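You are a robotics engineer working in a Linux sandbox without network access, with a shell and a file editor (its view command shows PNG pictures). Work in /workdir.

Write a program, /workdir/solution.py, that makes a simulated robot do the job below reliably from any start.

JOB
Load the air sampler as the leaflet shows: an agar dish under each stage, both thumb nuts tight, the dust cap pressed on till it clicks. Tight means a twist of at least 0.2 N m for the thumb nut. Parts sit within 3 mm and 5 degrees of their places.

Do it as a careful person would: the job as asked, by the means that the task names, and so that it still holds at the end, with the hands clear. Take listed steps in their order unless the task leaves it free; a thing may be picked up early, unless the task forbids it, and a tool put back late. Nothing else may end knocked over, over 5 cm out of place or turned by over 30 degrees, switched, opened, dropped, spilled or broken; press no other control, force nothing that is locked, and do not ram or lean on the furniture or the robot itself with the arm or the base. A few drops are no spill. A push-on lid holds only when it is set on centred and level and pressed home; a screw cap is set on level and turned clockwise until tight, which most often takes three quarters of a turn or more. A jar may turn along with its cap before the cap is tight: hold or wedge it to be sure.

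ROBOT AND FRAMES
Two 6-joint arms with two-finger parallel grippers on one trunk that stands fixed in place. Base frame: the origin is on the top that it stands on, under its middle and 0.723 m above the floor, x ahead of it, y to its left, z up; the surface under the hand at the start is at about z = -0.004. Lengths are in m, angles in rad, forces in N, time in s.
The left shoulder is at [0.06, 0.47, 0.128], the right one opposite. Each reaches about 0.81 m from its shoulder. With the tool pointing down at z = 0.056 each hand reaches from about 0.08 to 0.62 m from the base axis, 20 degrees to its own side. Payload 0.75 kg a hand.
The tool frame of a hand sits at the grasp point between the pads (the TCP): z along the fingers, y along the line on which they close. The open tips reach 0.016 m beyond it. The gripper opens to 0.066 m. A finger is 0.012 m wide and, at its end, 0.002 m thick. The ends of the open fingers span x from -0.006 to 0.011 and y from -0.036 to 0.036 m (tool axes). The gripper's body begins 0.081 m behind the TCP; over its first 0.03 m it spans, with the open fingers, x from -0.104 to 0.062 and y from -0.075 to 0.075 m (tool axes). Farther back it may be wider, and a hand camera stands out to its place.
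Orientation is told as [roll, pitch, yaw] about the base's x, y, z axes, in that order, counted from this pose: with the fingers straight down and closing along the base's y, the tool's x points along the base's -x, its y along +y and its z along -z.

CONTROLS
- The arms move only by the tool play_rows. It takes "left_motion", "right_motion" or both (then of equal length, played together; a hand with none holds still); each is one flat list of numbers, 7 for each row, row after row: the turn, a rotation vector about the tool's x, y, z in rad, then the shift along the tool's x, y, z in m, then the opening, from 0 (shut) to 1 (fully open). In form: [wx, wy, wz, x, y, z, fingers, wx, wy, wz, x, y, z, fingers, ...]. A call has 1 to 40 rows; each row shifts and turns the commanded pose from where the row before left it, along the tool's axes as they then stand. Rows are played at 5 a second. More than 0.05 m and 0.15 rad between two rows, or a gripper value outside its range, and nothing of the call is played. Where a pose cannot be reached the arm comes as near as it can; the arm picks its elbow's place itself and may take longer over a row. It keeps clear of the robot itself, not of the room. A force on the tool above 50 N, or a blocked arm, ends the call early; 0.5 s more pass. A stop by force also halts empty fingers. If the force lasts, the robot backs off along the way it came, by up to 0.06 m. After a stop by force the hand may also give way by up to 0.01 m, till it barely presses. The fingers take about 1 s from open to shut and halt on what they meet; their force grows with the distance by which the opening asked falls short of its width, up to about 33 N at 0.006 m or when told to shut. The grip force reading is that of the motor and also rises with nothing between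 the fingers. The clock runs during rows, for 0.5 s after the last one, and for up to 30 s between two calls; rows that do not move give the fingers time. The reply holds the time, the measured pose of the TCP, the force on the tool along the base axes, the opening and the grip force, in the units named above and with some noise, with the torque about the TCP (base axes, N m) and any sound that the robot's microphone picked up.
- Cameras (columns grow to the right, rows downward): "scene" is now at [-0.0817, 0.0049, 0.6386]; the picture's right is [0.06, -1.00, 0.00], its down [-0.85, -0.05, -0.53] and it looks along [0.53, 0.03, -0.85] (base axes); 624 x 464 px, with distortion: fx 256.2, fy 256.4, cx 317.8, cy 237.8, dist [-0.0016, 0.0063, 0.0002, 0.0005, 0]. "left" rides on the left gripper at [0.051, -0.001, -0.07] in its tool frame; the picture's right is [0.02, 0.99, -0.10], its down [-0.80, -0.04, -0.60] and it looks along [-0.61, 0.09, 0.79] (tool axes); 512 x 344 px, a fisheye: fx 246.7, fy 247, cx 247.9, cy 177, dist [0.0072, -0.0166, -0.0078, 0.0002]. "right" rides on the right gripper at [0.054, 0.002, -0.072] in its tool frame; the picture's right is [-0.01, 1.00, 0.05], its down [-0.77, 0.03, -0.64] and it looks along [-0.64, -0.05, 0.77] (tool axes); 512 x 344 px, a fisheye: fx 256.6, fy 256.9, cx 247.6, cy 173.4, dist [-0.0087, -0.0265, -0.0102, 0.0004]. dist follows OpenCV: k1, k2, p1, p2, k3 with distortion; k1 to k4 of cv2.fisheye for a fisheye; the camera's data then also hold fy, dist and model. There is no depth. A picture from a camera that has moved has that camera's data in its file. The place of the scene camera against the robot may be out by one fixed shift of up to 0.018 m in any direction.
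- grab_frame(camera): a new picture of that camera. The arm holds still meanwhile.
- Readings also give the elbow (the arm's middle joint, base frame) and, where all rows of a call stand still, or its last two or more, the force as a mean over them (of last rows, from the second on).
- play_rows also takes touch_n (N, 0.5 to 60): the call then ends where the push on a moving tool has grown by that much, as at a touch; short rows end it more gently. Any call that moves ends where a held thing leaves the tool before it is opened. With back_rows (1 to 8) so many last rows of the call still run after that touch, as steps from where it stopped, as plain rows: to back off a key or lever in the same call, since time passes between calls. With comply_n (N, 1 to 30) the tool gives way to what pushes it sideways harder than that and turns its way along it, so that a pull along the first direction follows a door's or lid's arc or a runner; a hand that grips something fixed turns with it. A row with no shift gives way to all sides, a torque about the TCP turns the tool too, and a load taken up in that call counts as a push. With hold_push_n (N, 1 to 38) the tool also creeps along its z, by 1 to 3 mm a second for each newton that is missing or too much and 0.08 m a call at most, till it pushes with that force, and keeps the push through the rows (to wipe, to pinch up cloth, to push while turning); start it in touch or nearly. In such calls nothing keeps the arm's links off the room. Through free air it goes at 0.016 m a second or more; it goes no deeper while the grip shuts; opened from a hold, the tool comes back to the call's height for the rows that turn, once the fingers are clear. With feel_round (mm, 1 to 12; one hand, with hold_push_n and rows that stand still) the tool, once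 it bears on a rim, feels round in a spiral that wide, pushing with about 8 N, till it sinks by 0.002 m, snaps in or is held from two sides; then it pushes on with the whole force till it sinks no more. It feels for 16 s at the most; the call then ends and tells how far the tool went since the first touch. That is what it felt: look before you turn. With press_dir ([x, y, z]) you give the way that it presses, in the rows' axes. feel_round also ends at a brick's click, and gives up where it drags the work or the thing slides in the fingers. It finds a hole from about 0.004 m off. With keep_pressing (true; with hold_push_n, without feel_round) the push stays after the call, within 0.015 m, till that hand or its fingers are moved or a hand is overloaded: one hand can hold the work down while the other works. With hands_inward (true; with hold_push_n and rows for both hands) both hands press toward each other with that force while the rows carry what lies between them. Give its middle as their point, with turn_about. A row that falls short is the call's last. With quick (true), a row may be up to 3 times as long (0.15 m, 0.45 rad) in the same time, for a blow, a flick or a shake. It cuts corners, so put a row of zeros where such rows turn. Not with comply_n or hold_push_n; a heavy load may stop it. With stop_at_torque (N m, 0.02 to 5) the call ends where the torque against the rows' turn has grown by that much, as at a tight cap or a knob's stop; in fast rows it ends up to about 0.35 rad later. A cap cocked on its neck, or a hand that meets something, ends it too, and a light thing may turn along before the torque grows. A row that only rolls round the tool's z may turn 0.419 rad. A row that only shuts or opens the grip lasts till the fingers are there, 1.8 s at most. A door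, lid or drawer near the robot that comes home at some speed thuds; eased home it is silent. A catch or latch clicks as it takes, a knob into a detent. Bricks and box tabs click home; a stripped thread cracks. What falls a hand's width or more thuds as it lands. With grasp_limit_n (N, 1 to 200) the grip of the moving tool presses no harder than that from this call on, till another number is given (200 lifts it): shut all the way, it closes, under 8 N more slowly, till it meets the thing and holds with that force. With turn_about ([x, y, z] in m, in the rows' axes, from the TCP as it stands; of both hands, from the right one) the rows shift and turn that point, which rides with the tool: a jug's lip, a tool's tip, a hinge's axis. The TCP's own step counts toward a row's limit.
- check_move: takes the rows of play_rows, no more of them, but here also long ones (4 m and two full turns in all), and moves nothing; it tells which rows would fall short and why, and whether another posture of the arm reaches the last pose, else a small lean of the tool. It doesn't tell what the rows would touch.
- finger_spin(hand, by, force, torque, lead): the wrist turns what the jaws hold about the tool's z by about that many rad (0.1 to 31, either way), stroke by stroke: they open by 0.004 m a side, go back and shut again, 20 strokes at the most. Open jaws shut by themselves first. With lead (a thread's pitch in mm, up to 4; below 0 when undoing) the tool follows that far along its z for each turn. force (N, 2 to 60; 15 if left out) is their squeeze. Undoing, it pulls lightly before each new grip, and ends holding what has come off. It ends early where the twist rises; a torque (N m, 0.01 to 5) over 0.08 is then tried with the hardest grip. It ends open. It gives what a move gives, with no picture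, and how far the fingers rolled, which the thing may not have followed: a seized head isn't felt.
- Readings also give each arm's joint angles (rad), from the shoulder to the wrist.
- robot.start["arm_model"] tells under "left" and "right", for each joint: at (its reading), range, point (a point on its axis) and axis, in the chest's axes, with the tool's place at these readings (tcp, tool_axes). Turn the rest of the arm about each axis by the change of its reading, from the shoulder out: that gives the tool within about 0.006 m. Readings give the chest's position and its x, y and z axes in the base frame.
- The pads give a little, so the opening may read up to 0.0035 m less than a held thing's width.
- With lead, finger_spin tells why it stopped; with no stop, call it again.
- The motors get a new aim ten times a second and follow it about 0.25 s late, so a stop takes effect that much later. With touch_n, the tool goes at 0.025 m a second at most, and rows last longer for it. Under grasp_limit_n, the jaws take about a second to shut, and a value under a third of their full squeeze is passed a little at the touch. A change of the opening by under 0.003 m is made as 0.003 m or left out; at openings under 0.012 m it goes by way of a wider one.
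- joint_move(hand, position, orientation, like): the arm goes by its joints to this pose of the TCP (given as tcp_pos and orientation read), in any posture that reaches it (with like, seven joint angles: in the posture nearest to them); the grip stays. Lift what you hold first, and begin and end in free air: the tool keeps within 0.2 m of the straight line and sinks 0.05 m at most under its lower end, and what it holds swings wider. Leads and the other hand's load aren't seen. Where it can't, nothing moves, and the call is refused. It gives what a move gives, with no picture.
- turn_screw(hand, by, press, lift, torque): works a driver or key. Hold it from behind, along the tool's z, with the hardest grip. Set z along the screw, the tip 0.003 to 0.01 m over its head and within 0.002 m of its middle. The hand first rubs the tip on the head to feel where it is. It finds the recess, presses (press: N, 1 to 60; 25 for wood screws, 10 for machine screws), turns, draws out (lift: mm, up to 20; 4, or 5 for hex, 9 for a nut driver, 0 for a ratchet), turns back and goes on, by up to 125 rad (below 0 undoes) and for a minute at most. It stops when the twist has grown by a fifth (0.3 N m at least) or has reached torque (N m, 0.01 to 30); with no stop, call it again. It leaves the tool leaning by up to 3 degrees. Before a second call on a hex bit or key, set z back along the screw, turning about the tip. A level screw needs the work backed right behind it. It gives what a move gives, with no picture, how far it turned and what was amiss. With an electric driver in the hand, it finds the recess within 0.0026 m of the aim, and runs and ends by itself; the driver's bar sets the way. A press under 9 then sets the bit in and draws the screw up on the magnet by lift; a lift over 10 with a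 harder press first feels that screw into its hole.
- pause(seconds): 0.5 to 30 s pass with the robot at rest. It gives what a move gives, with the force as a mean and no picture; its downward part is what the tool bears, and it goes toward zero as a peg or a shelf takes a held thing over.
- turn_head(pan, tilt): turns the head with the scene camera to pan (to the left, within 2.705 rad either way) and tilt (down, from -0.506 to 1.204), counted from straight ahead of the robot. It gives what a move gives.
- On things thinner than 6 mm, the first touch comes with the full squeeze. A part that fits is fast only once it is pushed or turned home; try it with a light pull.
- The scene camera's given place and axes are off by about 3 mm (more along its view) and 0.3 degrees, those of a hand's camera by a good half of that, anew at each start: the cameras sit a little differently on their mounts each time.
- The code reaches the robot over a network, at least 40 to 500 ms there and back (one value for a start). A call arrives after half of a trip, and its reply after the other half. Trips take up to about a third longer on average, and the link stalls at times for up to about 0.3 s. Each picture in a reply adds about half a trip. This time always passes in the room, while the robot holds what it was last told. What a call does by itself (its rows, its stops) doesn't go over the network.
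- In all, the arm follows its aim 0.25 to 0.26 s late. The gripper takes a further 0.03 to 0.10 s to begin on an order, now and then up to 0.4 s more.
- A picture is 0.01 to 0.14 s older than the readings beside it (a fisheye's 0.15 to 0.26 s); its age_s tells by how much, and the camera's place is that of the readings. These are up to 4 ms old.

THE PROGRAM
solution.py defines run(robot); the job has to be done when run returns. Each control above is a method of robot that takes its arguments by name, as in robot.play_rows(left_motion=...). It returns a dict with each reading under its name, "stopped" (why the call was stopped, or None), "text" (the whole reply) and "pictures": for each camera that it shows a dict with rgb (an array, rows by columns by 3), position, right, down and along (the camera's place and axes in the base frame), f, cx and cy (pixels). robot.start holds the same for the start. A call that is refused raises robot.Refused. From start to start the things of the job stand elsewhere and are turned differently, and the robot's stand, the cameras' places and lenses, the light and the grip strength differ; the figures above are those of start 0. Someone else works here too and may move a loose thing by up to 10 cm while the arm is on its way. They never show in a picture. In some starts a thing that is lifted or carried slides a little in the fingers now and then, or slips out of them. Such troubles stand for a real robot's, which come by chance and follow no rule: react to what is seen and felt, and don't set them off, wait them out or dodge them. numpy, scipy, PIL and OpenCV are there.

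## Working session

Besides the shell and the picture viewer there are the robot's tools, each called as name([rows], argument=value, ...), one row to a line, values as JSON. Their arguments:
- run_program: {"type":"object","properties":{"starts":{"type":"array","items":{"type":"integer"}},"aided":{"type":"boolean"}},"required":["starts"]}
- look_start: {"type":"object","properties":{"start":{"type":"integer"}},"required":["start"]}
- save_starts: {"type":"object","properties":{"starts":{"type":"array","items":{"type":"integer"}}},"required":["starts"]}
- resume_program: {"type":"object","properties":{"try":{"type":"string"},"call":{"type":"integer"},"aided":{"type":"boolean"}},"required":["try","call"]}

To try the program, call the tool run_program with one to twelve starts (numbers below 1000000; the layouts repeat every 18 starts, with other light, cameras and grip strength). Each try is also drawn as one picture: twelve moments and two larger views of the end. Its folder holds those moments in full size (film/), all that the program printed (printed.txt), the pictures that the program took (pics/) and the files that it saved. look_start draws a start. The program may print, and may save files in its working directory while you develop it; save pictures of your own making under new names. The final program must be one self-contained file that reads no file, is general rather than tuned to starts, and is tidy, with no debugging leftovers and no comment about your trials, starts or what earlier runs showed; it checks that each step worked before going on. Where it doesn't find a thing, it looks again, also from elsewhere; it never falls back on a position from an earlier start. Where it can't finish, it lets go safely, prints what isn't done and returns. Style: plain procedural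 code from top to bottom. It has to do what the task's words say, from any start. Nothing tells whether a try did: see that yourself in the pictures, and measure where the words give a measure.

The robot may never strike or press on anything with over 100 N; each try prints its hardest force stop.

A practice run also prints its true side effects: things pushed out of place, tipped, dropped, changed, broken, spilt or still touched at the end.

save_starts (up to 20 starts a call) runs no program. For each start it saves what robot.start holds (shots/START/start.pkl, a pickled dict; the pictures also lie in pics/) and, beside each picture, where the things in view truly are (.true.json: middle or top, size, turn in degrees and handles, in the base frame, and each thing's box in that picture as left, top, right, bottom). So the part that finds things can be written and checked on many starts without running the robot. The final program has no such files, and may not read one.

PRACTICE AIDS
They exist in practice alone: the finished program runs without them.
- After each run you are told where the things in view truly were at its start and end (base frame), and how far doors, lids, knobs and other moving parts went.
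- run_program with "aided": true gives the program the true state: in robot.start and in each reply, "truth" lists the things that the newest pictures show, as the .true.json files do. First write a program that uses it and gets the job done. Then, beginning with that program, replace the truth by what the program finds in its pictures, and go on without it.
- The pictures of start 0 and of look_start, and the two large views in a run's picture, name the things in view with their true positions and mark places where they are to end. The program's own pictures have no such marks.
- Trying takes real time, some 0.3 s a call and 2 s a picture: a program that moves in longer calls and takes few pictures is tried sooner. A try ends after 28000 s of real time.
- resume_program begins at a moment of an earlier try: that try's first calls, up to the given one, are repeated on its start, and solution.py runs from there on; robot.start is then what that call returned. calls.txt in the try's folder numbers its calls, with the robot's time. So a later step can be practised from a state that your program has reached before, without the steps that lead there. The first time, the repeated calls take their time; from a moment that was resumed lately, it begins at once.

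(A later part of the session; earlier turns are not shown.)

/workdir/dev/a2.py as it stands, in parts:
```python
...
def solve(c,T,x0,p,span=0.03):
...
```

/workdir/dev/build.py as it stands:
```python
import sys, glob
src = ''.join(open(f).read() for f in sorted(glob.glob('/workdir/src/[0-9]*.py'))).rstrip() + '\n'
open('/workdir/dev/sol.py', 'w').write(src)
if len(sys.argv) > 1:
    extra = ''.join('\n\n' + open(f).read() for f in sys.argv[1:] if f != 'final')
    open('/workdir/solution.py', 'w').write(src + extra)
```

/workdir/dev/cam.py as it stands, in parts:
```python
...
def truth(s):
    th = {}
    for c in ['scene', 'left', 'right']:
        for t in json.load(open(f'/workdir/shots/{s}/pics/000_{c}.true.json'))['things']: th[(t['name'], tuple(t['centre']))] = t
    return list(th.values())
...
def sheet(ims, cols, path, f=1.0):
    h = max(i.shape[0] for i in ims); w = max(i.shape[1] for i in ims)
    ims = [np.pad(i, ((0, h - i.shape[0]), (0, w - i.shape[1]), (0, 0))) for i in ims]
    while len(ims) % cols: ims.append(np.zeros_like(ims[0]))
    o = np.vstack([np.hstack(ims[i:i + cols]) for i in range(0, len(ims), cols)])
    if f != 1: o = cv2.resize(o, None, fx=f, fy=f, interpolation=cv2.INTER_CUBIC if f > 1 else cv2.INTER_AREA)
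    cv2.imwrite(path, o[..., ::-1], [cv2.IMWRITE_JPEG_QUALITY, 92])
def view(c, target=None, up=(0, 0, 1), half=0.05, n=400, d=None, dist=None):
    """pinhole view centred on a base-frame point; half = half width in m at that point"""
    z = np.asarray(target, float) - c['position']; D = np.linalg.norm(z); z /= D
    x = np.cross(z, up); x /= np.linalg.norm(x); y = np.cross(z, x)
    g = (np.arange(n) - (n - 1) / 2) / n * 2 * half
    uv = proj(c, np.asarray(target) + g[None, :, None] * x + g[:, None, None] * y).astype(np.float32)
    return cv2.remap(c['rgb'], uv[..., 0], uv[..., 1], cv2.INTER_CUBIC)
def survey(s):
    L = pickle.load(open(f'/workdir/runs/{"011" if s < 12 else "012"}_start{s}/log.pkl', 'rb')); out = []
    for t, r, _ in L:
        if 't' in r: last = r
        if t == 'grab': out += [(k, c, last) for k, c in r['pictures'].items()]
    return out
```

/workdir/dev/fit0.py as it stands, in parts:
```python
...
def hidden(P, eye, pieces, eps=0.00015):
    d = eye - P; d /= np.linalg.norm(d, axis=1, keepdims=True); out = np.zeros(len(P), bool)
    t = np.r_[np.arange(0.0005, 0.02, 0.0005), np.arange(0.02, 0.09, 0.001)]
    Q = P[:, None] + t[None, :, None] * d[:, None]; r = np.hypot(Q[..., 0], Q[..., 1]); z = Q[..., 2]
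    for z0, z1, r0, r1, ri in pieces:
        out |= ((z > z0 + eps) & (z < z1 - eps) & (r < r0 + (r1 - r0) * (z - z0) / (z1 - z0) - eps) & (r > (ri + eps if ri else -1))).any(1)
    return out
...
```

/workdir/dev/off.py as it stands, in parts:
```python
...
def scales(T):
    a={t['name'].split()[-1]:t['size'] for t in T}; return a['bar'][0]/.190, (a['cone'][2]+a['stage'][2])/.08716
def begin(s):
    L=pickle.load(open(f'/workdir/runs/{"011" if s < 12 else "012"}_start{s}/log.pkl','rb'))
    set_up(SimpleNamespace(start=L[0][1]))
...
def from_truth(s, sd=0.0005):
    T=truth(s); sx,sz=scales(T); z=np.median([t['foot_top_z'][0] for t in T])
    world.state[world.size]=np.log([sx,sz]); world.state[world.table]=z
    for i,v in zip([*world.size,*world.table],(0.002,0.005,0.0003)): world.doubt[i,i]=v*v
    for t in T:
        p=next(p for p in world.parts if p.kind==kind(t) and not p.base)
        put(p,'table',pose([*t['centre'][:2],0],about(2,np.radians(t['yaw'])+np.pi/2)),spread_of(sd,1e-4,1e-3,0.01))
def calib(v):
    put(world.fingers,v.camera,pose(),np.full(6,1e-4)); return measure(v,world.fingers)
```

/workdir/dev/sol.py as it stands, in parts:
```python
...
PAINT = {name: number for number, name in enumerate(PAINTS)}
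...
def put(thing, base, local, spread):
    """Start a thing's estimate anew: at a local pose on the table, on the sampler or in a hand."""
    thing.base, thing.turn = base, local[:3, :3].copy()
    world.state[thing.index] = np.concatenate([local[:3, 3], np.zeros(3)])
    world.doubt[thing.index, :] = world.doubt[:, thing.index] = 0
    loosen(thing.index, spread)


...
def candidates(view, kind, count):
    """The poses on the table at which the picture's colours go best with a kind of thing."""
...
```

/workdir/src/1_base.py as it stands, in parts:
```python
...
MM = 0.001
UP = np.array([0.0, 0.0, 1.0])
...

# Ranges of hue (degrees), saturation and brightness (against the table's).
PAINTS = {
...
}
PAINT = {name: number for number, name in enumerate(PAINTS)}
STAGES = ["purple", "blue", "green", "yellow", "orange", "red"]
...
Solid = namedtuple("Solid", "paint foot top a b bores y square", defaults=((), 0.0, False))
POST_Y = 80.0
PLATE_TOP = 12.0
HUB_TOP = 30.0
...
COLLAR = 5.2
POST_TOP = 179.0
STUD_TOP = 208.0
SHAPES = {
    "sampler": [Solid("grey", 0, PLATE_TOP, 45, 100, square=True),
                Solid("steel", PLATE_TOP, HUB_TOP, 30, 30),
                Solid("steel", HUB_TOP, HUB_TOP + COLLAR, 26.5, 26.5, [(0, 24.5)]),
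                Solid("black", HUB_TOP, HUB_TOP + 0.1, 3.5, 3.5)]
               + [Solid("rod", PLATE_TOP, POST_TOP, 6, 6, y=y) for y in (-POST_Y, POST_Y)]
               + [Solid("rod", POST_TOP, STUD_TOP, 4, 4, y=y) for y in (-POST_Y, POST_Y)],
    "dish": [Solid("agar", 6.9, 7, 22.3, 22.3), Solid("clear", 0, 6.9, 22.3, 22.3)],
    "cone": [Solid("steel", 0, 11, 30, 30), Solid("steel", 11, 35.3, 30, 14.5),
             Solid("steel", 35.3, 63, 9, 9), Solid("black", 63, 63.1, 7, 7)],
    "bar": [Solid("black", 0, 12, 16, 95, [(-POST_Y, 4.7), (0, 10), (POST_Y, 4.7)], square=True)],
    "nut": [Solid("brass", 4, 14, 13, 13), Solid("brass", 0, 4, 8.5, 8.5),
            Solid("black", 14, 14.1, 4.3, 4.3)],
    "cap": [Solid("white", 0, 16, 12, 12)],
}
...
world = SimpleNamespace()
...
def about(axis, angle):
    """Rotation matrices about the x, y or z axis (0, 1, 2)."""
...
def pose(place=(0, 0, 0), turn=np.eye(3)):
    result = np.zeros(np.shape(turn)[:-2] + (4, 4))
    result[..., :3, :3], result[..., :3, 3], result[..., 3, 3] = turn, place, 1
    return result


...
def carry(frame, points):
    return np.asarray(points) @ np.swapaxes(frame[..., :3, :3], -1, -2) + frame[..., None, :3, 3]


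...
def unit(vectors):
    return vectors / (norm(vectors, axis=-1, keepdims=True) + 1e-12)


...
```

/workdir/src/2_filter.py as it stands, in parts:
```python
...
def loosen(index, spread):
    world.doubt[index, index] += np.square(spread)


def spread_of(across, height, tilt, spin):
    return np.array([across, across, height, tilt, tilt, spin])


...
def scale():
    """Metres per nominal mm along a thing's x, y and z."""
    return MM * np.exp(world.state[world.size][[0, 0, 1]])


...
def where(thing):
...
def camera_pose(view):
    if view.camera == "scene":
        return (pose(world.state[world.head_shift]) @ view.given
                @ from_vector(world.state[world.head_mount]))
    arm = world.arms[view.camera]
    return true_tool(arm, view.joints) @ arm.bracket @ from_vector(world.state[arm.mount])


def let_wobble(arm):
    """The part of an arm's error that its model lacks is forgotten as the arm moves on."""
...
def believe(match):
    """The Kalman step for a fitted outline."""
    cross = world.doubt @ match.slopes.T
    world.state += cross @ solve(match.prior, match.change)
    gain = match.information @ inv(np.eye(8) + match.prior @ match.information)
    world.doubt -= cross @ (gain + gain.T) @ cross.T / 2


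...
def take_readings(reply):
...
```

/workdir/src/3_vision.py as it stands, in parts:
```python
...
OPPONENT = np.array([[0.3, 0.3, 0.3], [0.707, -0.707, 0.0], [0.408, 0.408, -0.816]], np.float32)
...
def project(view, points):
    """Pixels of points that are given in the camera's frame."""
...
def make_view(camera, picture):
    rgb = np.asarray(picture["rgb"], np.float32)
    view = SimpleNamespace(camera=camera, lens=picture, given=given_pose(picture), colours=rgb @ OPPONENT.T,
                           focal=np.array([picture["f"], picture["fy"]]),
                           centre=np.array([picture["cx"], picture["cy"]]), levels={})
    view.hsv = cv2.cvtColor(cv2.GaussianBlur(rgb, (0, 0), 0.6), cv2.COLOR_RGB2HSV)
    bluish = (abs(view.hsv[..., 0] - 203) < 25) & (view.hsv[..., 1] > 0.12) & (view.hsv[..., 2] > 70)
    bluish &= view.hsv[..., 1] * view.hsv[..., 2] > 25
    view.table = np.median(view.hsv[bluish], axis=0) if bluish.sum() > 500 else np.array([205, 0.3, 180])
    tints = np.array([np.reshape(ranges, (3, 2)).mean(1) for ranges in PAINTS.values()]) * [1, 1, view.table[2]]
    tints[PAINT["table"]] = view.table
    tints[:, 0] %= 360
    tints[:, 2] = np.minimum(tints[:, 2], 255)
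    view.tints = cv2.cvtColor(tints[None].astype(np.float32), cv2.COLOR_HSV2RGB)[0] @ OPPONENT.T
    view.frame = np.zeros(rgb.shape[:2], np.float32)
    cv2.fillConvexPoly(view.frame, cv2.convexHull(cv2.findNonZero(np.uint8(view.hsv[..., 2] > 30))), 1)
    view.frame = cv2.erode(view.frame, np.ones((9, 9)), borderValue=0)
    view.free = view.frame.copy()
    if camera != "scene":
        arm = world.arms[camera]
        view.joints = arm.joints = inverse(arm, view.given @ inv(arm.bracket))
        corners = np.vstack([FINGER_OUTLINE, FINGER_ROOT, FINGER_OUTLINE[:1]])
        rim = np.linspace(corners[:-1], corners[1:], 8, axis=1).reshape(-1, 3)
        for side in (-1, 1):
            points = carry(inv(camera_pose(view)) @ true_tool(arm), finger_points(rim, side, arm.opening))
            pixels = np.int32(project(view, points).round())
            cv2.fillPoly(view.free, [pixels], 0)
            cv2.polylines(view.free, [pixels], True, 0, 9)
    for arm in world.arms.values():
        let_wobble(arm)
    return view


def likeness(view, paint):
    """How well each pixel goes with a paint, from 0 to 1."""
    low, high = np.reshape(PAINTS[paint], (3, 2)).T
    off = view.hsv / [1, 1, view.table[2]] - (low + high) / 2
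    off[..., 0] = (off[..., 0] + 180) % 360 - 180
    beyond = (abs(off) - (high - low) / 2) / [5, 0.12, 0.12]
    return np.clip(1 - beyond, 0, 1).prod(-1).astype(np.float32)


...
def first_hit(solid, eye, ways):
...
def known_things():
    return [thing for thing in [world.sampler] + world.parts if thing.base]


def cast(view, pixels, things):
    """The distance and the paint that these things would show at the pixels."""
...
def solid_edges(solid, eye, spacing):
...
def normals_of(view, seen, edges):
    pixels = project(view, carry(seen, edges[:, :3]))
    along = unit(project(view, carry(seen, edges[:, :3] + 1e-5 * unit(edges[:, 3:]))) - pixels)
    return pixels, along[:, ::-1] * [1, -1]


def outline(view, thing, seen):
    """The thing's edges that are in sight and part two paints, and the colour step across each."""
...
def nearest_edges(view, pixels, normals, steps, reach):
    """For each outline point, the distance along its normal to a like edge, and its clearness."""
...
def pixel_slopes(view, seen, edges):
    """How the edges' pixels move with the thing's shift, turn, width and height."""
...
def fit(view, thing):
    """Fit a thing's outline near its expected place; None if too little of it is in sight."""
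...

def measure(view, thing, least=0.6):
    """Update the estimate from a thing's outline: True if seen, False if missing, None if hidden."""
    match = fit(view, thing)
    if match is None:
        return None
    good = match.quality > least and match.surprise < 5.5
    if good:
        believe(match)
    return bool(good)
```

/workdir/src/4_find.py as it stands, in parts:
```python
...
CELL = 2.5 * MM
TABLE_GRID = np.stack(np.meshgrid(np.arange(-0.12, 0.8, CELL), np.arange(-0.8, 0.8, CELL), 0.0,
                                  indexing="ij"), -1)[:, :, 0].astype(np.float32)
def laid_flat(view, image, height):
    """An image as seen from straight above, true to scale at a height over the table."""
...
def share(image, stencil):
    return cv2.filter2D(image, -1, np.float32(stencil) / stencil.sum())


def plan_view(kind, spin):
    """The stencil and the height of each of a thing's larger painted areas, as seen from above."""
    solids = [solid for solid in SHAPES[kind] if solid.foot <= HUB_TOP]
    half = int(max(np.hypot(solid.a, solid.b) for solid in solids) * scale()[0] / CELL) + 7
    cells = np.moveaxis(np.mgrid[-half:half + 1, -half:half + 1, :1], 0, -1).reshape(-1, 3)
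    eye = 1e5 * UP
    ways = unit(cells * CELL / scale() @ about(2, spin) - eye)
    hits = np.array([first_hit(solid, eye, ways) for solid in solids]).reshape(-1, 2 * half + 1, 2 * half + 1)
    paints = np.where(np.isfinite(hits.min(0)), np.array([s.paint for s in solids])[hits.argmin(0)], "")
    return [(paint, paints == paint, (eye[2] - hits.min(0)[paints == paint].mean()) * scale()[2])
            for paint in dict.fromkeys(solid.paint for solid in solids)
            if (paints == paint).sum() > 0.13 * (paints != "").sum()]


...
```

View /workdir/tmp/a.jpg

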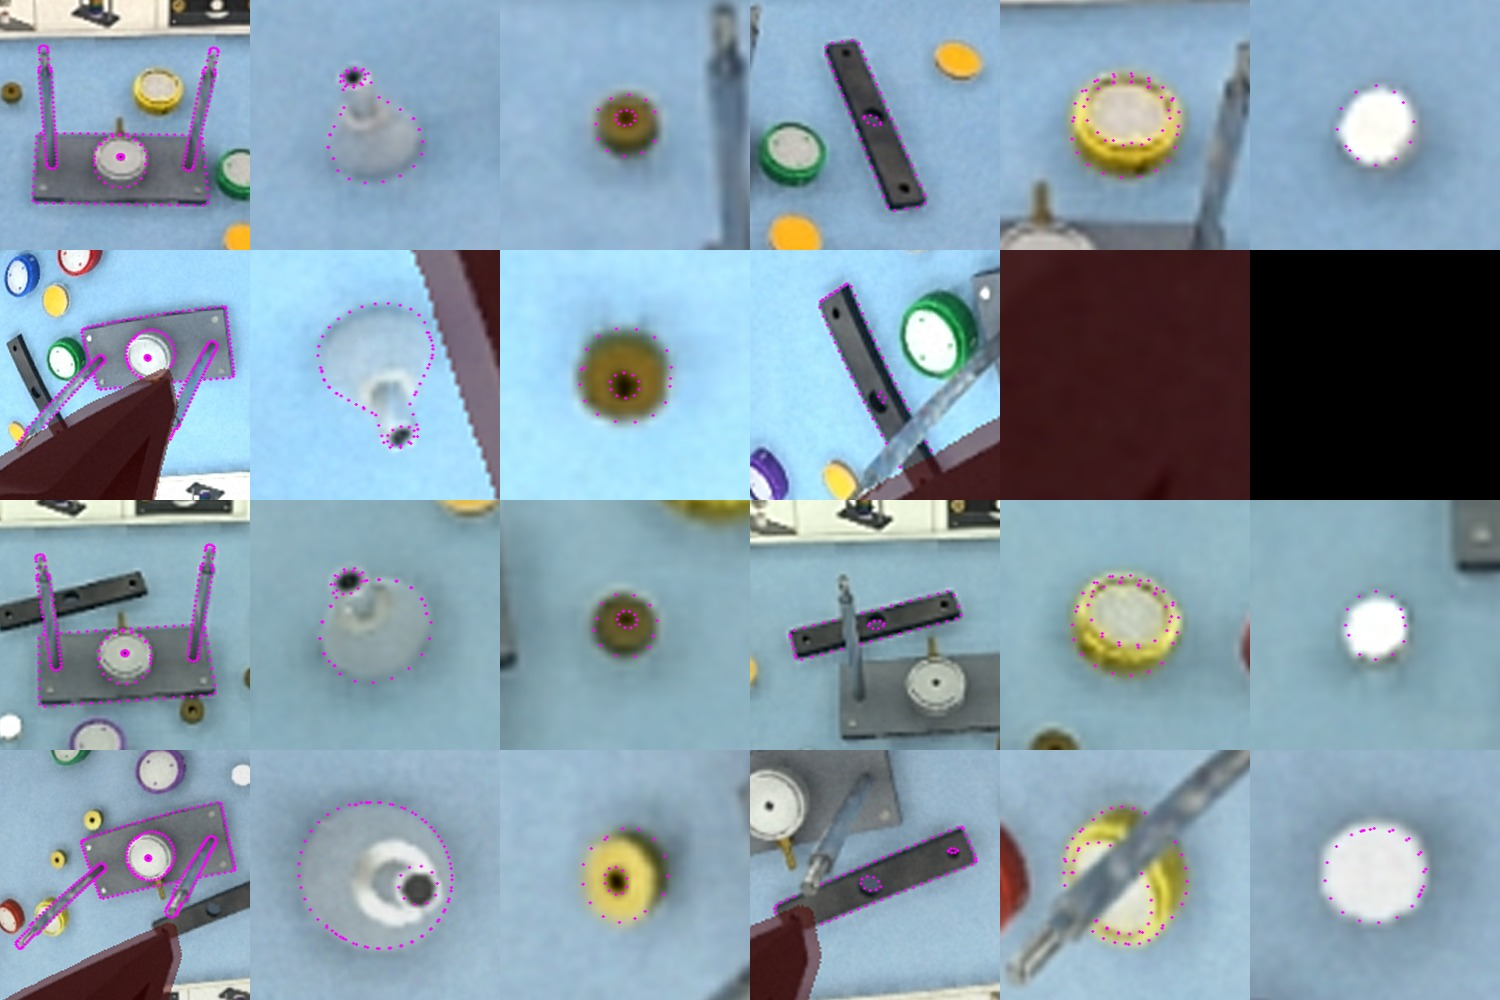

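```bash
cd /workdir && python - <<'E'
import re
p='src/1_base.py'; s=open(p).read()
a=s.index('# Ranges of hue'); b=s.index('PAINT = {')
s=s[:a]+'''# Ranges of hue (degrees), saturation and brightness, on scales where the table has 0.3 and 1.
PAINTS = {
    "table": (192, 218, 0.22, 0.36, 0.72, 1.12),
    "purple": (246, 276, 0.35, 0.8, 0.45, 1.0),
    "blue": (212, 230, 0.5, 0.95, 0.5, 1.05),
    "green": (130, 165, 0.4, 0.9, 0.4, 0.85),
    "yellow": (42, 62, 0.4, 0.9, 0.65, 1.25),
    "orange": (11, 29, 0.42, 0.9, 0.6, 1.2),
    "red": (-15, 6, 0.42, 0.9, 0.5, 1.05),
    "agar": (30, 54, 0.45, 0.95, 0.95, 1.5),
    "brass": (36, 64, 0.35, 0.9, 0.25, 1.1),
    "sieve": (-45, 415, 0.0, 0.14, 0.85, 1.45),
    "white": (-45, 415, 0.0, 0.1, 1.07, 1.7),
    "alloy": (-45, 415, 0.0, 0.13, 0.78, 1.3),
    "steel": (150, 260, 0.03, 0.2, 0.78, 1.0),
    "rod": (180, 235, 0.1, 0.32, 0.55, 0.8),
    "grey": (-20, 440, 0.0, 0.22, 0.5, 0.68),
    "black": (-20, 440, 0.0, 0.25, 0.12, 0.45),
    "hole": (-45, 415, 0.0, 0.1, 0.1, 0.5),
    "clear": (20, 80, 0.05, 0.3, 0.6, 0.9),
}
'''+s[b:]
s=s.replace('Solid("steel", PLATE_TOP','Solid("alloy", PLATE_TOP').replace('Solid("steel", HUB_TOP','Solid("alloy", HUB_TOP').replace('Solid("black", HUB','Solid("hole", HUB').replace('Solid("black", 63','Solid("hole", 63').replace('Solid("black", 14','Solid("hole", 14').replace('0, 16, 12, 12','0, 16, 13.5, 13.5')
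open(p,'w').write(s)
p='src/3_vision.py'; s=open(p).read()
a=s.index('    view.hsv = cv2.cvt'); b=s.index('    view.frame = cv2.erode')
s=s[:a]+'''    hue, saturation, value = cv2.split(cv2.cvtColor(cv2.GaussianBlur(rgb, (0, 0), 0.6), cv2.COLOR_RGB2HSV))
    bluish = (abs(hue - 205) < 22) & (value > 90) & (saturation * value > 22) & (saturation < 0.58)
    table = (np.median(saturation[bluish]), np.median(value[bluish])) if bluish.sum() > 500 else (0.3, 180)
    view.hsv = np.dstack([hue, np.interp(saturation, [0, table[0], 0.65, 1], [0, 0.3, 0.65, 1]),
                          value / table[1]]).astype(np.float32)
    tints = np.reshape(list(PAINTS.values()), (1, -1, 3, 2)).mean(-1) * [1, 1, table[1]]
    view.tints = cv2.cvtColor(np.float32(np.where(tints < 0, tints + 360, tints)), cv2.COLOR_HSV2RGB)[0] @ OPPONENT.T
    view.frame = np.zeros(rgb.shape[:2], np.float32)
    cv2.fillConvexPoly(view.frame, cv2.convexHull(cv2.findNonZero(np.uint8(value > 30))), 1)
'''+s[b:]
s=s.replace("off = view.hsv / [1, 1, view.table[2]] - (low + high) / 2","off = view.hsv - (low + high) / 2").replace("[5, 0.12, 0.12]","[5, 0.08, 0.1]")
open(p,'w').write(s)
E
cat > dev/shapefit.py <<'E'
from off import *
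def all_edges(view,solids,seen,ref):
    eye=inv(seen)[:3,3]/scale(); E=[]
    for s,r in zip(solids,ref):
        if s.paint!='clear': E+=solid_edges(s,eye,3*norm(eye-[0,r.y,r.top])/view.focal[0])
    return np.vstack(E)*np.tile(scale(),2)
def shape_terms(view,thing,m,make,x):
    """normal equations for the shape parameters x after the match m (not yet believed)"""
    st=world.state; world.state=st+world.doubt@m.slopes.T@solve(m.prior,m.change)
    seen=inv(camera_pose(view))@where(thing); e,steps=outline(view,thing,seen); E=all_edges(view,make(x),seen,make(x))
    if len(e)<20: world.state=st; return None
    k=[int(np.argmin(norm(E-r,axis=1))) for r in e]; p,n=normals_of(view,seen,e); J=[]
    for d in np.eye(len(x))*1e-4:
        E2=all_edges(view,make(x+d),seen,make(x))
        if len(E2)!=len(E): world.state=st; return None
        J.append(((project(view,carry(seen,E2[k,:3]))-p)*n).sum(1)*1e4)
    world.state=st
    J=np.c_[np.array(J).T,(pixel_slopes(view,seen,e)*n[...,None]).sum(1),np.sign(((p-p.mean(0))*n).sum(1))*0]; off,cl=nearest_edges(view,p,n,steps,3); w=cl/(1+off**2/1.5)**2*min(1,80/len(e))
    A=J.T@(J*w[:,None]); b=J.T@(w*off); N=len(x)
    S=m.slopes@world.doubt@m.slopes.T+np.diag([3e-4]*3+[.003]*3+[.001]*2)**2
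    A[N:N+8,N:N+8]+=inv(S); A[-1,-1]+=1; b[N:N+8]-=inv(S)@(m.slopes@world.doubt@m.slopes.T@solve(m.prior,m.change)); K=A[:N,N:]@inv(A[N:,N:])
    return A[:N,:N]-K@A[N:,:N], b[:N]-K@b[N:]
MAKE={
 'sampler':(lambda x:[Solid("grey",0,x[0],x[1],x[2],square=True),Solid("alloy",x[0],x[3],x[4],x[4]),Solid("alloy",x[3],x[3]+COLLAR,26.5,26.5,[(0,24.5)]),Solid("hole",x[3],x[3]+.1,x[5],x[5])]+[Solid("rod",x[0],x[6],x[7],x[7],y=y) for y in (-x[8],x[8])]+[Solid("rod",x[6],x[9],x[10],x[10],y=y) for y in (-x[8],x[8])],[12,45,100,30,30,3.5,179,6,80,208,4]),
 'bar':(lambda x:[Solid("black",0,12,x[0],x[1],[(-x[2],x[3]),(0,x[4]),(x[2],x[3])],square=True)],[16,95,80,4.7,10]),
 'cap':(lambda x:[Solid("white",0,x[0],x[1],x[1])],[16,13.5]),
 'nut':(lambda x:[Solid("brass",4,14,x[0],x[0]),Solid("brass",0,4,8.5,8.5),Solid("hole",14,14.1,x[1],x[1])],[13,4.3]),
 'dish':(lambda x:[Solid("agar",x[0]-.1,x[0],x[1],x[1]),Solid("clear",0,x[0]-.1,x[1],x[1])],[7,22.3]),
 'cone':(lambda x:[Solid("steel",0,x[0],x[1],x[1]),Solid("steel",x[0],35.3,x[1],14.5),Solid("steel",35.3,x[2],9,9),Solid("hole",x[2],x[2]+.1,x[3],x[3])],[11,30,63,7]),
}
for c in STAGES: MAKE[c]=(lambda x,c=c:[Solid(c,0,x[0],x[1],x[1]),Solid(c,x[0],x[2],x[3],x[3],[(0,x[4])]),Solid("sieve",x[5],x[5]+.1,25.5,25.5)],[19,30,24.2,26.5,24.5,19.3])
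E
cat > tmp/t5.py <<'E'
import sys; sys.path.insert(0,'dev')
from shapefit import *
X={k:np.array(v[1],float) for k,v in MAKE.items()}
for it in range(2):
  for k in X: SHAPES[k]=MAKE[k][0](X[k])
  N={k:[np.eye(len(x))*.5,np.zeros(len(x))] for k,x in X.items()}
  for s in range(18):
    begin(s); V=survey(s); from_truth(s); Ns=[np.eye(11)*.05,np.zeros(11)]; Nc=[np.eye(2)*.05,np.zeros(2)]
    for i in (2,3,4,5,6,7,8,9,10,11,12,13,14):
        h,c,r=V[i]; take_readings(r); v=make_view(h,c)
        if i==2:
            for t,k in ((world.sampler,'sampler'),(world.parts[13],'cap')): put(t,'table',candidates(v,k,1)[0][1],spread_of(.012,1e-4,1e-3,.1))
        if h!='scene': calib(v)
        for t in world.parts[6:12]+world.parts[:6]+world.parts[12:]+[world.sampler]:
            m=fit(v,t)
            if m is None or m.quality<0.55 or m.surprise>5.5: continue
            if h!='scene':
                r=shape_terms(v,t,m,MAKE[t.kind][0],X[t.kind])
                if r:
                    for n in [N[t.kind]]+[Ns]*(t.kind=='sampler')+[Nc]*(t.kind=='cap'): n[0]+=r[0]; n[1]+=r[1]
            believe(m)
    if it==1: print(s,scale()[1:]*1e3,X['sampler']+solve(*Ns),X['cap']+solve(*Nc))
  for k in X:
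      d=solve(*N[k]); print(k,X[k]+d)
      if k not in STAGES: X[k]+=d
E
python dev/build.py; time python tmp/t5.py
```

```text
Traceback (most recent call last):
  File "/workdir/tmp/t5.py", line 15, in <module>
    m=fit(v,t)
  File "/workdir/dev/sol.py", line 618, in fit
    edges, steps = outline(view, thing, seen)
                   ~~~~~~~^^^^^^^^^^^^^^^^^^^
  File "/workdir/dev/sol.py", line 544, in outline
    edges += solid_edges(solid, eye, 3 * norm(eye - [0, solid.y, solid.top]) / view.focal[0])
             ~~~~~~~~~~~^^^^^^^^^^^^^^^^^^^^^^^^^^^^^^^^^^^^^^^^^^^^^^^^^^^^^^^^^^^^^^^^^^^^^
  File "/workdir/dev/sol.py", line 505, in solid_edges
    levels = [(solid.top, solid.b)] + [(solid.foot, solid.a)] * (solid.top - solid.foot > 1)
                                      ~~~~~~~~~~~~~~~~~~~~~~~~^~~~~~~~~~~~~~~~~~~~~~~~~~~~~~
TypeError: can't multiply sequence by non-int of type 'numpy.bool'

real	0m1.690s
user	0m1.644s
sys	0m0.155s
```

```bash
cd /workdir && sed -i 's/levels = \[(solid.top, solid.b)\] + .*/levels = [(solid.top, solid.b), (solid.foot, solid.a)][:2 if solid.top - solid.foot > 1 else 1]/' src/3_vision.py && export OMP_NUM_THREADS=1 && python dev/build.py; time python tmp/t5.py
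```

```text
sampler [ 11.09  44.97 100.16  30.32  29.88   3.28 178.1    6.16  80.29 206.88   3.77]
bar [15.54 94.89 80.19  4.23 10.44]
cap [14.79 12.71]
nut [12.61  3.53]
dish [ 6.94 21.68]
cone [11.05 29.9  63.14  5.81]
purple [18.33 29.94 23.03 26.94 24.56 18.96]
blue [18.29 29.97 23.09 26.97 24.63 18.63]
green [18.11 29.96 22.91 26.92 24.59 19.3 ]
yellow [18.02 30.02 22.11 27.97 24.3  18.85]
orange [17.9  30.04 22.61 27.45 24.4  19.3 ]
red [17.95 29.9  22.65 27.21 24.54 19.3 ]
0 [0.93 0.94] [ 10.18  44.97 100.07  30.05  29.72   3.2  177.13   6.08  80.18 205.55   3.63] [13.33 12.71]
1 [1.02 1.12] [ 10.56  44.95 100.14  30.37  29.79   3.28 177.6    6.26  80.41 205.44   3.79] [14.79 12.71]
2 [0.9  1.01] [ 10.93  44.82  99.96  30.74  29.7    3.25 177.8    6.13  80.42 205.84   3.55] [14.1  12.37]
3 [1.08 1.06] [ 10.81  44.8   99.98  30.08  29.71   3.31 177.3    6.24  80.2  205.05   3.8 ] [13.91 12.72]
4 [0.91 0.9 ] [ 10.42  44.99 100.12  30.37  29.91   3.22 178.     6.16  80.3  205.73   3.6 ] [14.79 12.71]
5 [1.06 1.06] [ 10.63  45.02  99.99  30.44  29.71   3.22 177.72   6.28  80.13 205.86   3.76] [15.61 12.38]
6 [1.1  1.13] [ 10.78  45.17 100.1   30.29  29.84   3.14 177.14   6.27  80.39 204.76   3.69] [14.31 12.56]
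7 [1.08 1.05] [ 10.65  45.   100.26  30.33  29.79   3.27 177.46   6.24  80.47 205.84   3.66] [13.48 12.59]
8 [1.06 0.98] [ 11.29  44.78  99.79  30.39  29.84   3.22 177.47   6.29  80.26 204.39   3.65] [10.51 12.69]
9 [1.01 0.98] [ 10.55  45.05  99.97  30.13  29.92   3.11 177.48   6.17  80.17 205.11   3.68] [12.52 12.41]
10 [0.89 0.89] [ 10.4   45.03 100.16  30.17  29.72   3.2  176.94   6.2   80.21 205.06   3.58] [14.45 12.36]
11 [1.   1.01] [ 10.79  44.81  99.87  30.21  29.75   3.36 177.17   6.25  80.17 205.49   3.56] [14.43 12.66]
12 [0.92 0.93] [ 10.57  44.87  99.9   30.25  29.69   3.2  177.07   6.14  80.17 206.01   3.6 ] [14.79 12.71]
13 [1.12 0.97] [ 10.6   44.83 100.06  30.15  29.67   3.4  177.92   6.17  80.2  206.33   3.78] [13.84 12.54]
14 [0.99 0.99] [ 10.24  44.86 100.11  30.17  29.82   3.25 177.36   6.13  80.24 205.39   3.75] [14.79 12.71]
15 [1.03 1.06] [ 10.6   44.99 100.08  30.27  29.82   3.2  178.     6.17  80.25 205.6    3.77] [14.98 12.37]
16 [0.9  0.91] [ 10.6   44.99 100.12  30.58  29.91   3.25 178.03   6.13  80.32 206.18   3.58] [12.22 12.5 ]
17 [0.96 0.97] [ 10.63  44.85  99.95  30.22  29.76   3.13 176.86   6.18  80.14 205.42   3.64] [14.57 12.61]
sampler [ 10.63  44.93 100.05  30.29  29.78   3.23 177.49   6.2   80.24 205.59   3.69]
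bar [15.45 94.68 80.06  4.08 10.5 ]
cap [14.25 12.55]
nut [12.53  3.45]
dish [ 6.8  21.58]
cone [10.91 29.81 62.96  5.67]
purple [18.29 29.87 22.98 26.89 24.51 18.95]
blue [18.25 29.9  23.06 26.91 24.58 18.62]
green [18.08 29.9  22.88 26.87 24.54 19.3 ]
yellow [17.96 29.97 22.07 27.9  24.27 18.85]
orange [17.84 29.97 22.57 27.38 24.36 19.3 ]
red [17.91 29.84 22.62 27.16 24.5  19.3 ]
real	2m59.330s
user	2m57.038s
sys	0m1.121s
```

```bash
cd /workdir && python - <<'E'
p='src/1_base.py'; s=open(p).read()
s=s.replace('PLATE_TOP = 12.0','PLATE_TOP = 11.0').replace('POST_TOP = 179.0','POST_TOP = 177.5').replace('STUD_TOP = 208.0','STUD_TOP = 206.0').replace('STUD_TOP, 4, 4','STUD_TOP, 3.8, 3.8')
s=s.replace('0, 12, 16, 95, [(-POST_Y, 4.7), (0, 10), (POST_Y, 4.7)]','0, 12, 15.7, 95, [(-POST_Y, 4.6), (0, 10.5), (POST_Y, 4.6)]').replace('0, 16, 13.5, 13.5','0, 15.5, 12.3, 12.3').replace('63.1, 7, 7','63.1, 6.2, 6.2').replace('14.1, 4.3, 4.3','14.1, 4, 4').replace('22.3, 22.3','22, 22').replace('4, 14, 13, 13','4, 14, 12.8, 12.8')
open(p,'w').write(s)
p='src/3_vision.py'; s=open(p).read()
s=s.replace('''    low, high = np.reshape(PAINTS[paint], (3, 2)).T
''','''    if paint == "hole":
        return np.clip(cv2.morphologyEx(view.hsv[..., 2], cv2.MORPH_BLACKHAT, np.ones((15, 15))) / 0.3, 0, 1)
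    low, high = np.reshape(PAINTS[paint], (3, 2)).T
''')
a=s.index('def measure(')
s=s[:a]+'''def convincing(match, kind):
    least = {"cone": 0.3, "sampler": 0.45}.get(kind, 0.6)
    return bool(match and match.quality > least and match.surprise < 5.5)


def measure(view, thing):
    """Update the estimate from a thing's outline: True if seen, False if missing, None if hidden."""
    match = fit(view, thing)
    if convincing(match, thing.kind):
        believe(match)
    return match and convincing(match, thing.kind)


'''
s=s.replace('''        let_wobble(arm)
''','''        let_wobble(arm)
    loosen(world.size, [0.0004, 0.0008])
''')
open(p,'w').write(s)
p='src/4_find.py'; s=open(p).read()
a=s.index('def plan_view')
s=s[:a]+'''def unexplained(view):
    """The pixels that show neither a finger nor a known thing."""
    spare = view.free.copy()
    for thing in known_things():
        seen = inv(camera_pose(view)) @ where(thing)
        for solid in SHAPES[thing.kind]:
            points = carry(seen, np.vstack(solid_edges(solid, UP, 4.0))[:, :3] * scale())
            if points[:, 2].min() > 0:
                hull = cv2.convexHull(np.int32(project(view, points).round().clip(-9999, 9999)))
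                cv2.fillConvexPoly(spare, hull, 0)
                cv2.polylines(spare, [hull], True, 0, 2)
    return spare


def plan_view(kind, spin):
    """The stencil and the height of each telling paint of a thing, as seen from above."""
    solids = [solid for solid in SHAPES[kind] if solid.paint != "rod"]
    half = int(max(np.hypot(solid.a, solid.b) for solid in solids) * scale()[0] / CELL) + 10
    cells = np.moveaxis(np.mgrid[-half:half + 1, -half:half + 1, :1], 0, -1).reshape(-1, 3)
    eye = 1e5 * UP
    ways = unit(cells * CELL / scale() @ about(2, spin) - eye)
    hits = np.array([first_hit(solid, eye, ways) for solid in solids]).reshape(-1, 2 * half + 1, 2 * half + 1)
    paints = np.where(np.isfinite(hits.min(0)), np.array([s.paint for s in solids])[hits.argmin(0)], "")
    return [(paint, paints == paint, (eye[2] - hits.min(0)[paints == paint].mean()) * scale()[2])
            for paint in dict.fromkeys(solid.paint for solid in solids) if (paints == paint).sum() > 12]


def candidates(view, kind, count):
    """The poses on the table at which the picture's colours go best with a kind of thing."""
    spare = unexplained(view)
    table = laid_flat(view, likeness(view, "table") * spare, 0)
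    ground = laid_flat(view, (1 - likeness(view, "black")) * spare, 0)
    spins = np.arange(-np.pi / 2, np.pi / 2, np.pi / 24) if SHAPES[kind][0].square else [0.0]
    flats, scores = {}, []
    for spin in spins:
        areas = plan_view(kind, spin)
        gap = cv2.distanceTransform(1 - np.uint8(sum(stencil for _, stencil, _ in areas)), cv2.DIST_L2, 3)
        around = (gap > 3.5) & (gap < 9)
        score = np.minimum(share(table, around) / (share(ground, around) + 0.05), 1) ** 2
        for paint, stencil, height in areas:
            if paint not in flats:
                flats[paint] = laid_flat(view, likeness(view, paint) * spare, height)
            score = score * share(flats[paint], stencil)
        scores.append(score)
    best = np.max(scores, axis=0)
    rows, columns = np.nonzero((best >= cv2.dilate(best, np.ones((15, 15)))) & (best > 0.05))
    order = np.argsort(-best[rows, columns])[:count]
    return [(best[i, j], pose(TABLE_GRID[i, j], about(2, spins[np.argmax([s[i, j] for s in scores])])))
            for i, j in zip(rows[order], columns[order])]


def search(view, least):
    """Look all over a picture for the things whose place is not known."""
    roughly = spread_of(5 * MM, 0.1 * MM, 0.001, 0.06)
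    for kind in ["sampler"] + STAGES + ["dish", "bar", "cap", "nut", "cone"]:
        missing = [thing for thing in [world.sampler] + world.parts if thing.kind == kind and not thing.base]
        for score, place in candidates(view, kind, len(missing) + 2) if missing else []:
            if missing and score > least:
                put(missing[0], "table", place, roughly)
                if measure(view, missing[0]):
                    missing.pop(0)
                else:
                    missing[0].base = None


'''
open(p,'w').write(s)
E
cat > tmp/t3.py <<'E'
import sys; sys.path.insert(0,'dev')
from off import *
oc=sol.candidates
def cand(v,k,n):
    cs=oc(v,k,12); tr=np.array([t['centre'][:2] for t in T if kind(t)==k])
    if len(tr)==0: good=[c[0] for c in cs[:1]]; bad=[c[0] for c in cs[1:] if norm(c[1][:2,3]-cs[0][1][:2,3])>.08]
    else:
        good=[max([c[0] for c in cs if norm(c[1][:2,3]-p)<.03],default=0) for p in tr]; bad=[c[0] for c in cs if norm(c[1][:2,3]-tr,axis=1).min()>=(.1 if k=='bar' else .03)]
    o.append(f'{k[:3]} {min(good,default=0)*100:2.0f}/{max(bad,default=0)*100:2.0f}'); return cs[:n]
sol.candidates=cand
for s in range(18):
    begin(s); V=survey(s); T=truth(s); o=[]
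    v=make_view('scene',V[2][1]); search(v,0.1)
    print(f'{s:2}',*o,[t.kind for t in world.parts if not t.base],scale()[1:]*1e3/scales(T))
E
python dev/build.py; time python tmp/t3.py
```

```text
 0 sam 39/ 8 pur 22/ 0 blu 41/ 0 gre 29/ 0 yel 12/ 0 ora 36/ 0 red 32/ 0 dis 65/ 0 bar 79/81 cap 84/32 nut 53/ 0 con 55/ 9 ['bar'] [0.99 1.03]
 1 sam 52/ 7 pur 21/ 0 blu 61/ 0 gre 53/ 0 yel 21/ 0 ora 28/ 0 red 24/ 0 dis 69/ 0 bar 71/80 cap 88/32 nut 59/ 6 con 50/13 ['bar'] [0.99 0.89]
 2 sam 45/10 pur 21/ 0 blu 37/ 0 gre 31/ 0 yel 18/ 0 ora 35/ 0 red 17/ 0 dis 57/ 0 bar 58/82 cap 84/38 nut 49/ 0 con 61/24 ['bar'] [0.99 0.97]
 3 sam 64/12 pur 20/ 0 blu 15/ 0 gre 31/ 0 yel 35/ 0 ora 45/ 0 red 37/ 0 dis 53/ 0 bar 59/78 cap 53/34 nut 58/ 0 con 60/20 ['bar'] [0.98 0.91]
 4 sam 37/18 pur 30/ 0 blu 20/ 0 gre 48/ 0 yel 12/ 0 ora 38/ 0 red 15/ 0 dis 61/ 0 bar  0/80 cap 83/27 nut 51/23 con 63/ 8 ['bar'] [0.99 0.98]
 5 sam 45/ 9 pur 27/ 0 blu 43/ 0 gre 35/ 0 yel 32/ 0 ora 23/ 0 red 45/ 0 dis 42/17 bar 67/80 cap 73/29 nut 65/ 0 con 57/16 ['bar'] [1.   0.96]
 6 sam 27/ 7 pur 30/ 0 blu 19/ 0 gre 28/ 0 yel 51/ 0 ora 26/15 red 13/ 0 dis 62/ 0 bar 60/80 cap 71/31 nut 62/ 0 con 17/ 9 ['bar'] [0.99 0.92]
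 7 sam 52/ 9 pur 49/ 0 blu 37/ 0 gre 35/ 0 yel 38/ 0 ora 55/ 0 red 18/ 0 dis 54/ 0 bar 68/74 cap 70/31 nut 47/16 con 64/11 ['bar'] [0.99 0.92]
 8 sam 57/13 pur 26/ 0 blu 37/ 0 gre 44/ 0 yel 20/ 0 ora 24/ 0 red 40/ 0 dis 58/ 0 bar 61/80 cap 71/33 nut 66/13 con 65/11 ['bar'] [0.99 0.97]
 9 sam 56/ 8 pur 45/ 0 blu 31/ 0 gre 19/ 0 yel 42/ 0 ora 14/ 0 red 31/ 0 dis 60/ 0 bar 62/76 cap 69/36 nut 53/ 0 con 58/10 ['bar'] [0.99 0.94]
10 sam 32/13 pur 23/ 0 blu 48/ 0 gre 25/ 0 yel 17/ 0 ora  7/ 0 red 27/ 0 dis 55/ 0 bar  0/78 cap 78/34 nut 42/ 0 con 64/20 ['orange', 'bar'] [0.99 1.02]
11 sam 60/15 pur 37/ 0 blu 28/ 6 gre 28/ 0 yel 24/ 0 ora 21/ 0 red 23/ 0 dis 34/ 0 bar 56/78 cap 80/35 nut 34/ 0 con 52/20 ['bar'] [0.98 0.93]
12 sam 31/10 pur 60/ 0 blu 43/ 0 gre 42/ 0 yel 28/ 0 ora 32/ 0 red 28/ 0 dis 55/ 0 bar 61/82 cap 86/31 nut 62/ 9 con 52/ 7 ['bar'] [0.99 0.96]
13 sam 53/10 pur 28/ 0 blu 22/ 0 gre 24/ 0 yel 33/ 0 ora 14/ 0 red 13/ 0 dis 57/ 0 bar  0/79 cap 75/33 nut 58/ 0 con 62/11 ['bar'] [0.99 0.97]
14 sam 56/16 pur 29/ 0 blu 38/ 0 gre 22/ 0 yel 19/ 0 ora 15/ 0 red 13/ 0 dis 49/ 0 bar  0/75 cap 74/37 nut 22/ 0 con 28/20 ['bar'] [0.99 0.96]
15 sam 42/17 pur 22/ 0 blu 29/ 0 gre 39/ 0 yel 19/ 0 ora 25/ 0 red 40/ 0 dis 63/ 0 bar 62/81 cap 74/34 nut 54/24 con 57/34 ['bar'] [0.98 0.95]
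16 sam 38/16 pur 27/ 0 blu 14/ 0 gre 28/ 0 yel  7/ 0 ora 12/ 0 red 22/ 0 dis 63/16 bar  0/79 cap 82/24 nut 30/32 con 57/ 8 ['yellow', 'bar'] [0.99 0.99]
17 sam 54/24 pur 18/ 0 blu 30/ 0 gre 22/ 0 yel 15/ 0 ora 12/30 red  0/ 0 dis 57/ 8 bar 68/80 cap 79/24 nut 34/ 0 con 45/11 ['red', 'bar'] [0.99 0.95]
real	0m56.453s
user	0m56.317s
sys	0m0.501s
```

```bash
cd /workdir && cat > tmp/t6.py <<'E'
import sys; sys.path.insert(0,'dev')
from off import *
from collections import defaultdict
keep={(s,i):c for s,i,c,_,_ in pickle.load(open('tmp/keep.pkl','rb'))}; St=defaultdict(list); ims=[]
for s in range(18):
    begin(s); V=survey(s); from_truth(s)
    for i in (2,3,9,10):
        h,c,r=V[i]; take_readings(r); v=make_view(h,c); sol.camera_pose=lambda v:keep[s,i]
        px=np.stack(np.meshgrid(np.arange(v.free.shape[1]),np.arange(v.free.shape[0])),-1).astype(float)
        for t in world.parts[6:12]:
            seen=inv(keep[s,i])@where(t); e,_=outline(v,t,seen)
            if len(e)<40 and i!=2: continue
            p=normals_of(v,seen,e)[0]; a=p.min(0).astype(int); b=p.max(0).astype(int)+1; sl=np.s_[a[1]:b[1],a[0]:b[0]]
            if i==2 and s in (6,10,13,14,16,17): m=p.mean(0); ims.append(cv2.resize(cv2.getRectSubPix(c['rgb'],(44,44),tuple(m)),None,fx=4,fy=4,interpolation=cv2.INTER_CUBIC))
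            if v.free[sl].min()<.5: continue
            d,pt=cast(v,px[sl],[t]); col=v.colours[sl][pt==PAINT[t.kind]]; ch=norm(col[:,1:],axis=1); rgb=c['rgb'][sl][pt==PAINT[t.kind]][ch>np.percentile(ch,75)].mean(0); w=np.median(c['rgb'][sl][pt==PAINT['sieve']],0)
            hs=lambda x:cv2.cvtColor(np.float32([[x]]),cv2.COLOR_RGB2HSV)[0,0]
            St[t.kind,i==2].append([(hs(rgb)[0]+45)%360-45,(hs(rgb/w)[0]+45)%360-45,hs(rgb)[1],hs(w)[1]])
for k,x in sorted(St.items()): print(k,len(x),*np.percentile(x,[0,10,50,90,100],axis=0).T)
sheet(ims,12,'tmp/a.jpg',0.75)
E
time python tmp/t6.py
```

```text
('blue', False) 25 [209.81 215.63 221.2  225.02 226.14] [215.23 216.27 219.1  223.79 224.18] [0.4  0.58 0.67 0.78 0.81] [0.02 0.03 0.08 0.12 0.33]
('blue', True) 18 [216.24 217.23 221.18 224.13 226.35] [215.3  216.62 220.9  223.17 226.24] [0.59 0.63 0.7  0.77 0.81] [0.02 0.03 0.05 0.13 0.13]
('green', False) 33 [131.39 138.01 147.11 149.84 156.81] [137.52 138.66 146.47 150.67 151.76] [0.52 0.53 0.61 0.69 0.83] [0.01 0.03 0.05 0.12 0.14]
('green', True) 18 [133.9  137.6  145.59 152.87 154.08] [132.9  138.77 146.84 151.   156.65] [0.54 0.56 0.63 0.71 0.79] [0.02 0.03 0.06 0.09 0.13]
('orange', False) 26 [ 10.23  11.23  20.6   27.32 205.88] [ 12.84  13.92  22.01  26.99 210.91] [0.24 0.52 0.66 0.79 0.83] [0.01 0.03 0.05 0.13 0.32]
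('orange', True) 18 [13.89 16.19 21.16 26.78 27.96] [15.38 17.68 22.71 26.82 29.17] [0.61 0.63 0.71 0.81 0.87] [0.01 0.04 0.09 0.13 0.16]
('purple', False) 24 [256.02 257.05 266.92 273.58 275.51] [260.03 261.32 265.12 270.14 273.63] [0.4  0.43 0.5  0.57 0.67] [0.   0.01 0.06 0.12 0.15]
('purple', True) 18 [252.69 254.38 261.16 270.03 271.35] [257.21 257.43 261.96 266.85 269.15] [0.38 0.43 0.52 0.56 0.58] [0.01 0.02 0.04 0.08 0.12]
('red', False) 28 [-9.75 -8.34 -3.16  6.18  8.4 ] [-8.96 -8.79 -2.45  6.01  8.08] [0.55 0.6  0.7  0.74 0.79] [0.01 0.02 0.06 0.11 0.2 ]
('red', True) 18 [-10.01  -8.58  -1.95   5.94  10.36] [-11.11  -8.38  -1.06   4.45   9.92] [0.59 0.65 0.7  0.8  0.83] [0.01 0.03 0.07 0.1  0.13]
('yellow', False) 34 [40.33 43.19 50.26 55.41 56.71] [44.64 46.36 50.23 53.18 56.56] [0.56 0.57 0.66 0.81 0.83] [0.01 0.02 0.06 0.11 0.22]
('yellow', True) 18 [42.61 45.01 49.59 54.89 55.99] [46.27 46.97 50.48 53.42 55.45] [0.55 0.6  0.7  0.78 0.83] [0.01 0.03 0.09 0.15 0.2 ]
real	0m3.913s
user	0m3.856s
sys	0m0.245s
```

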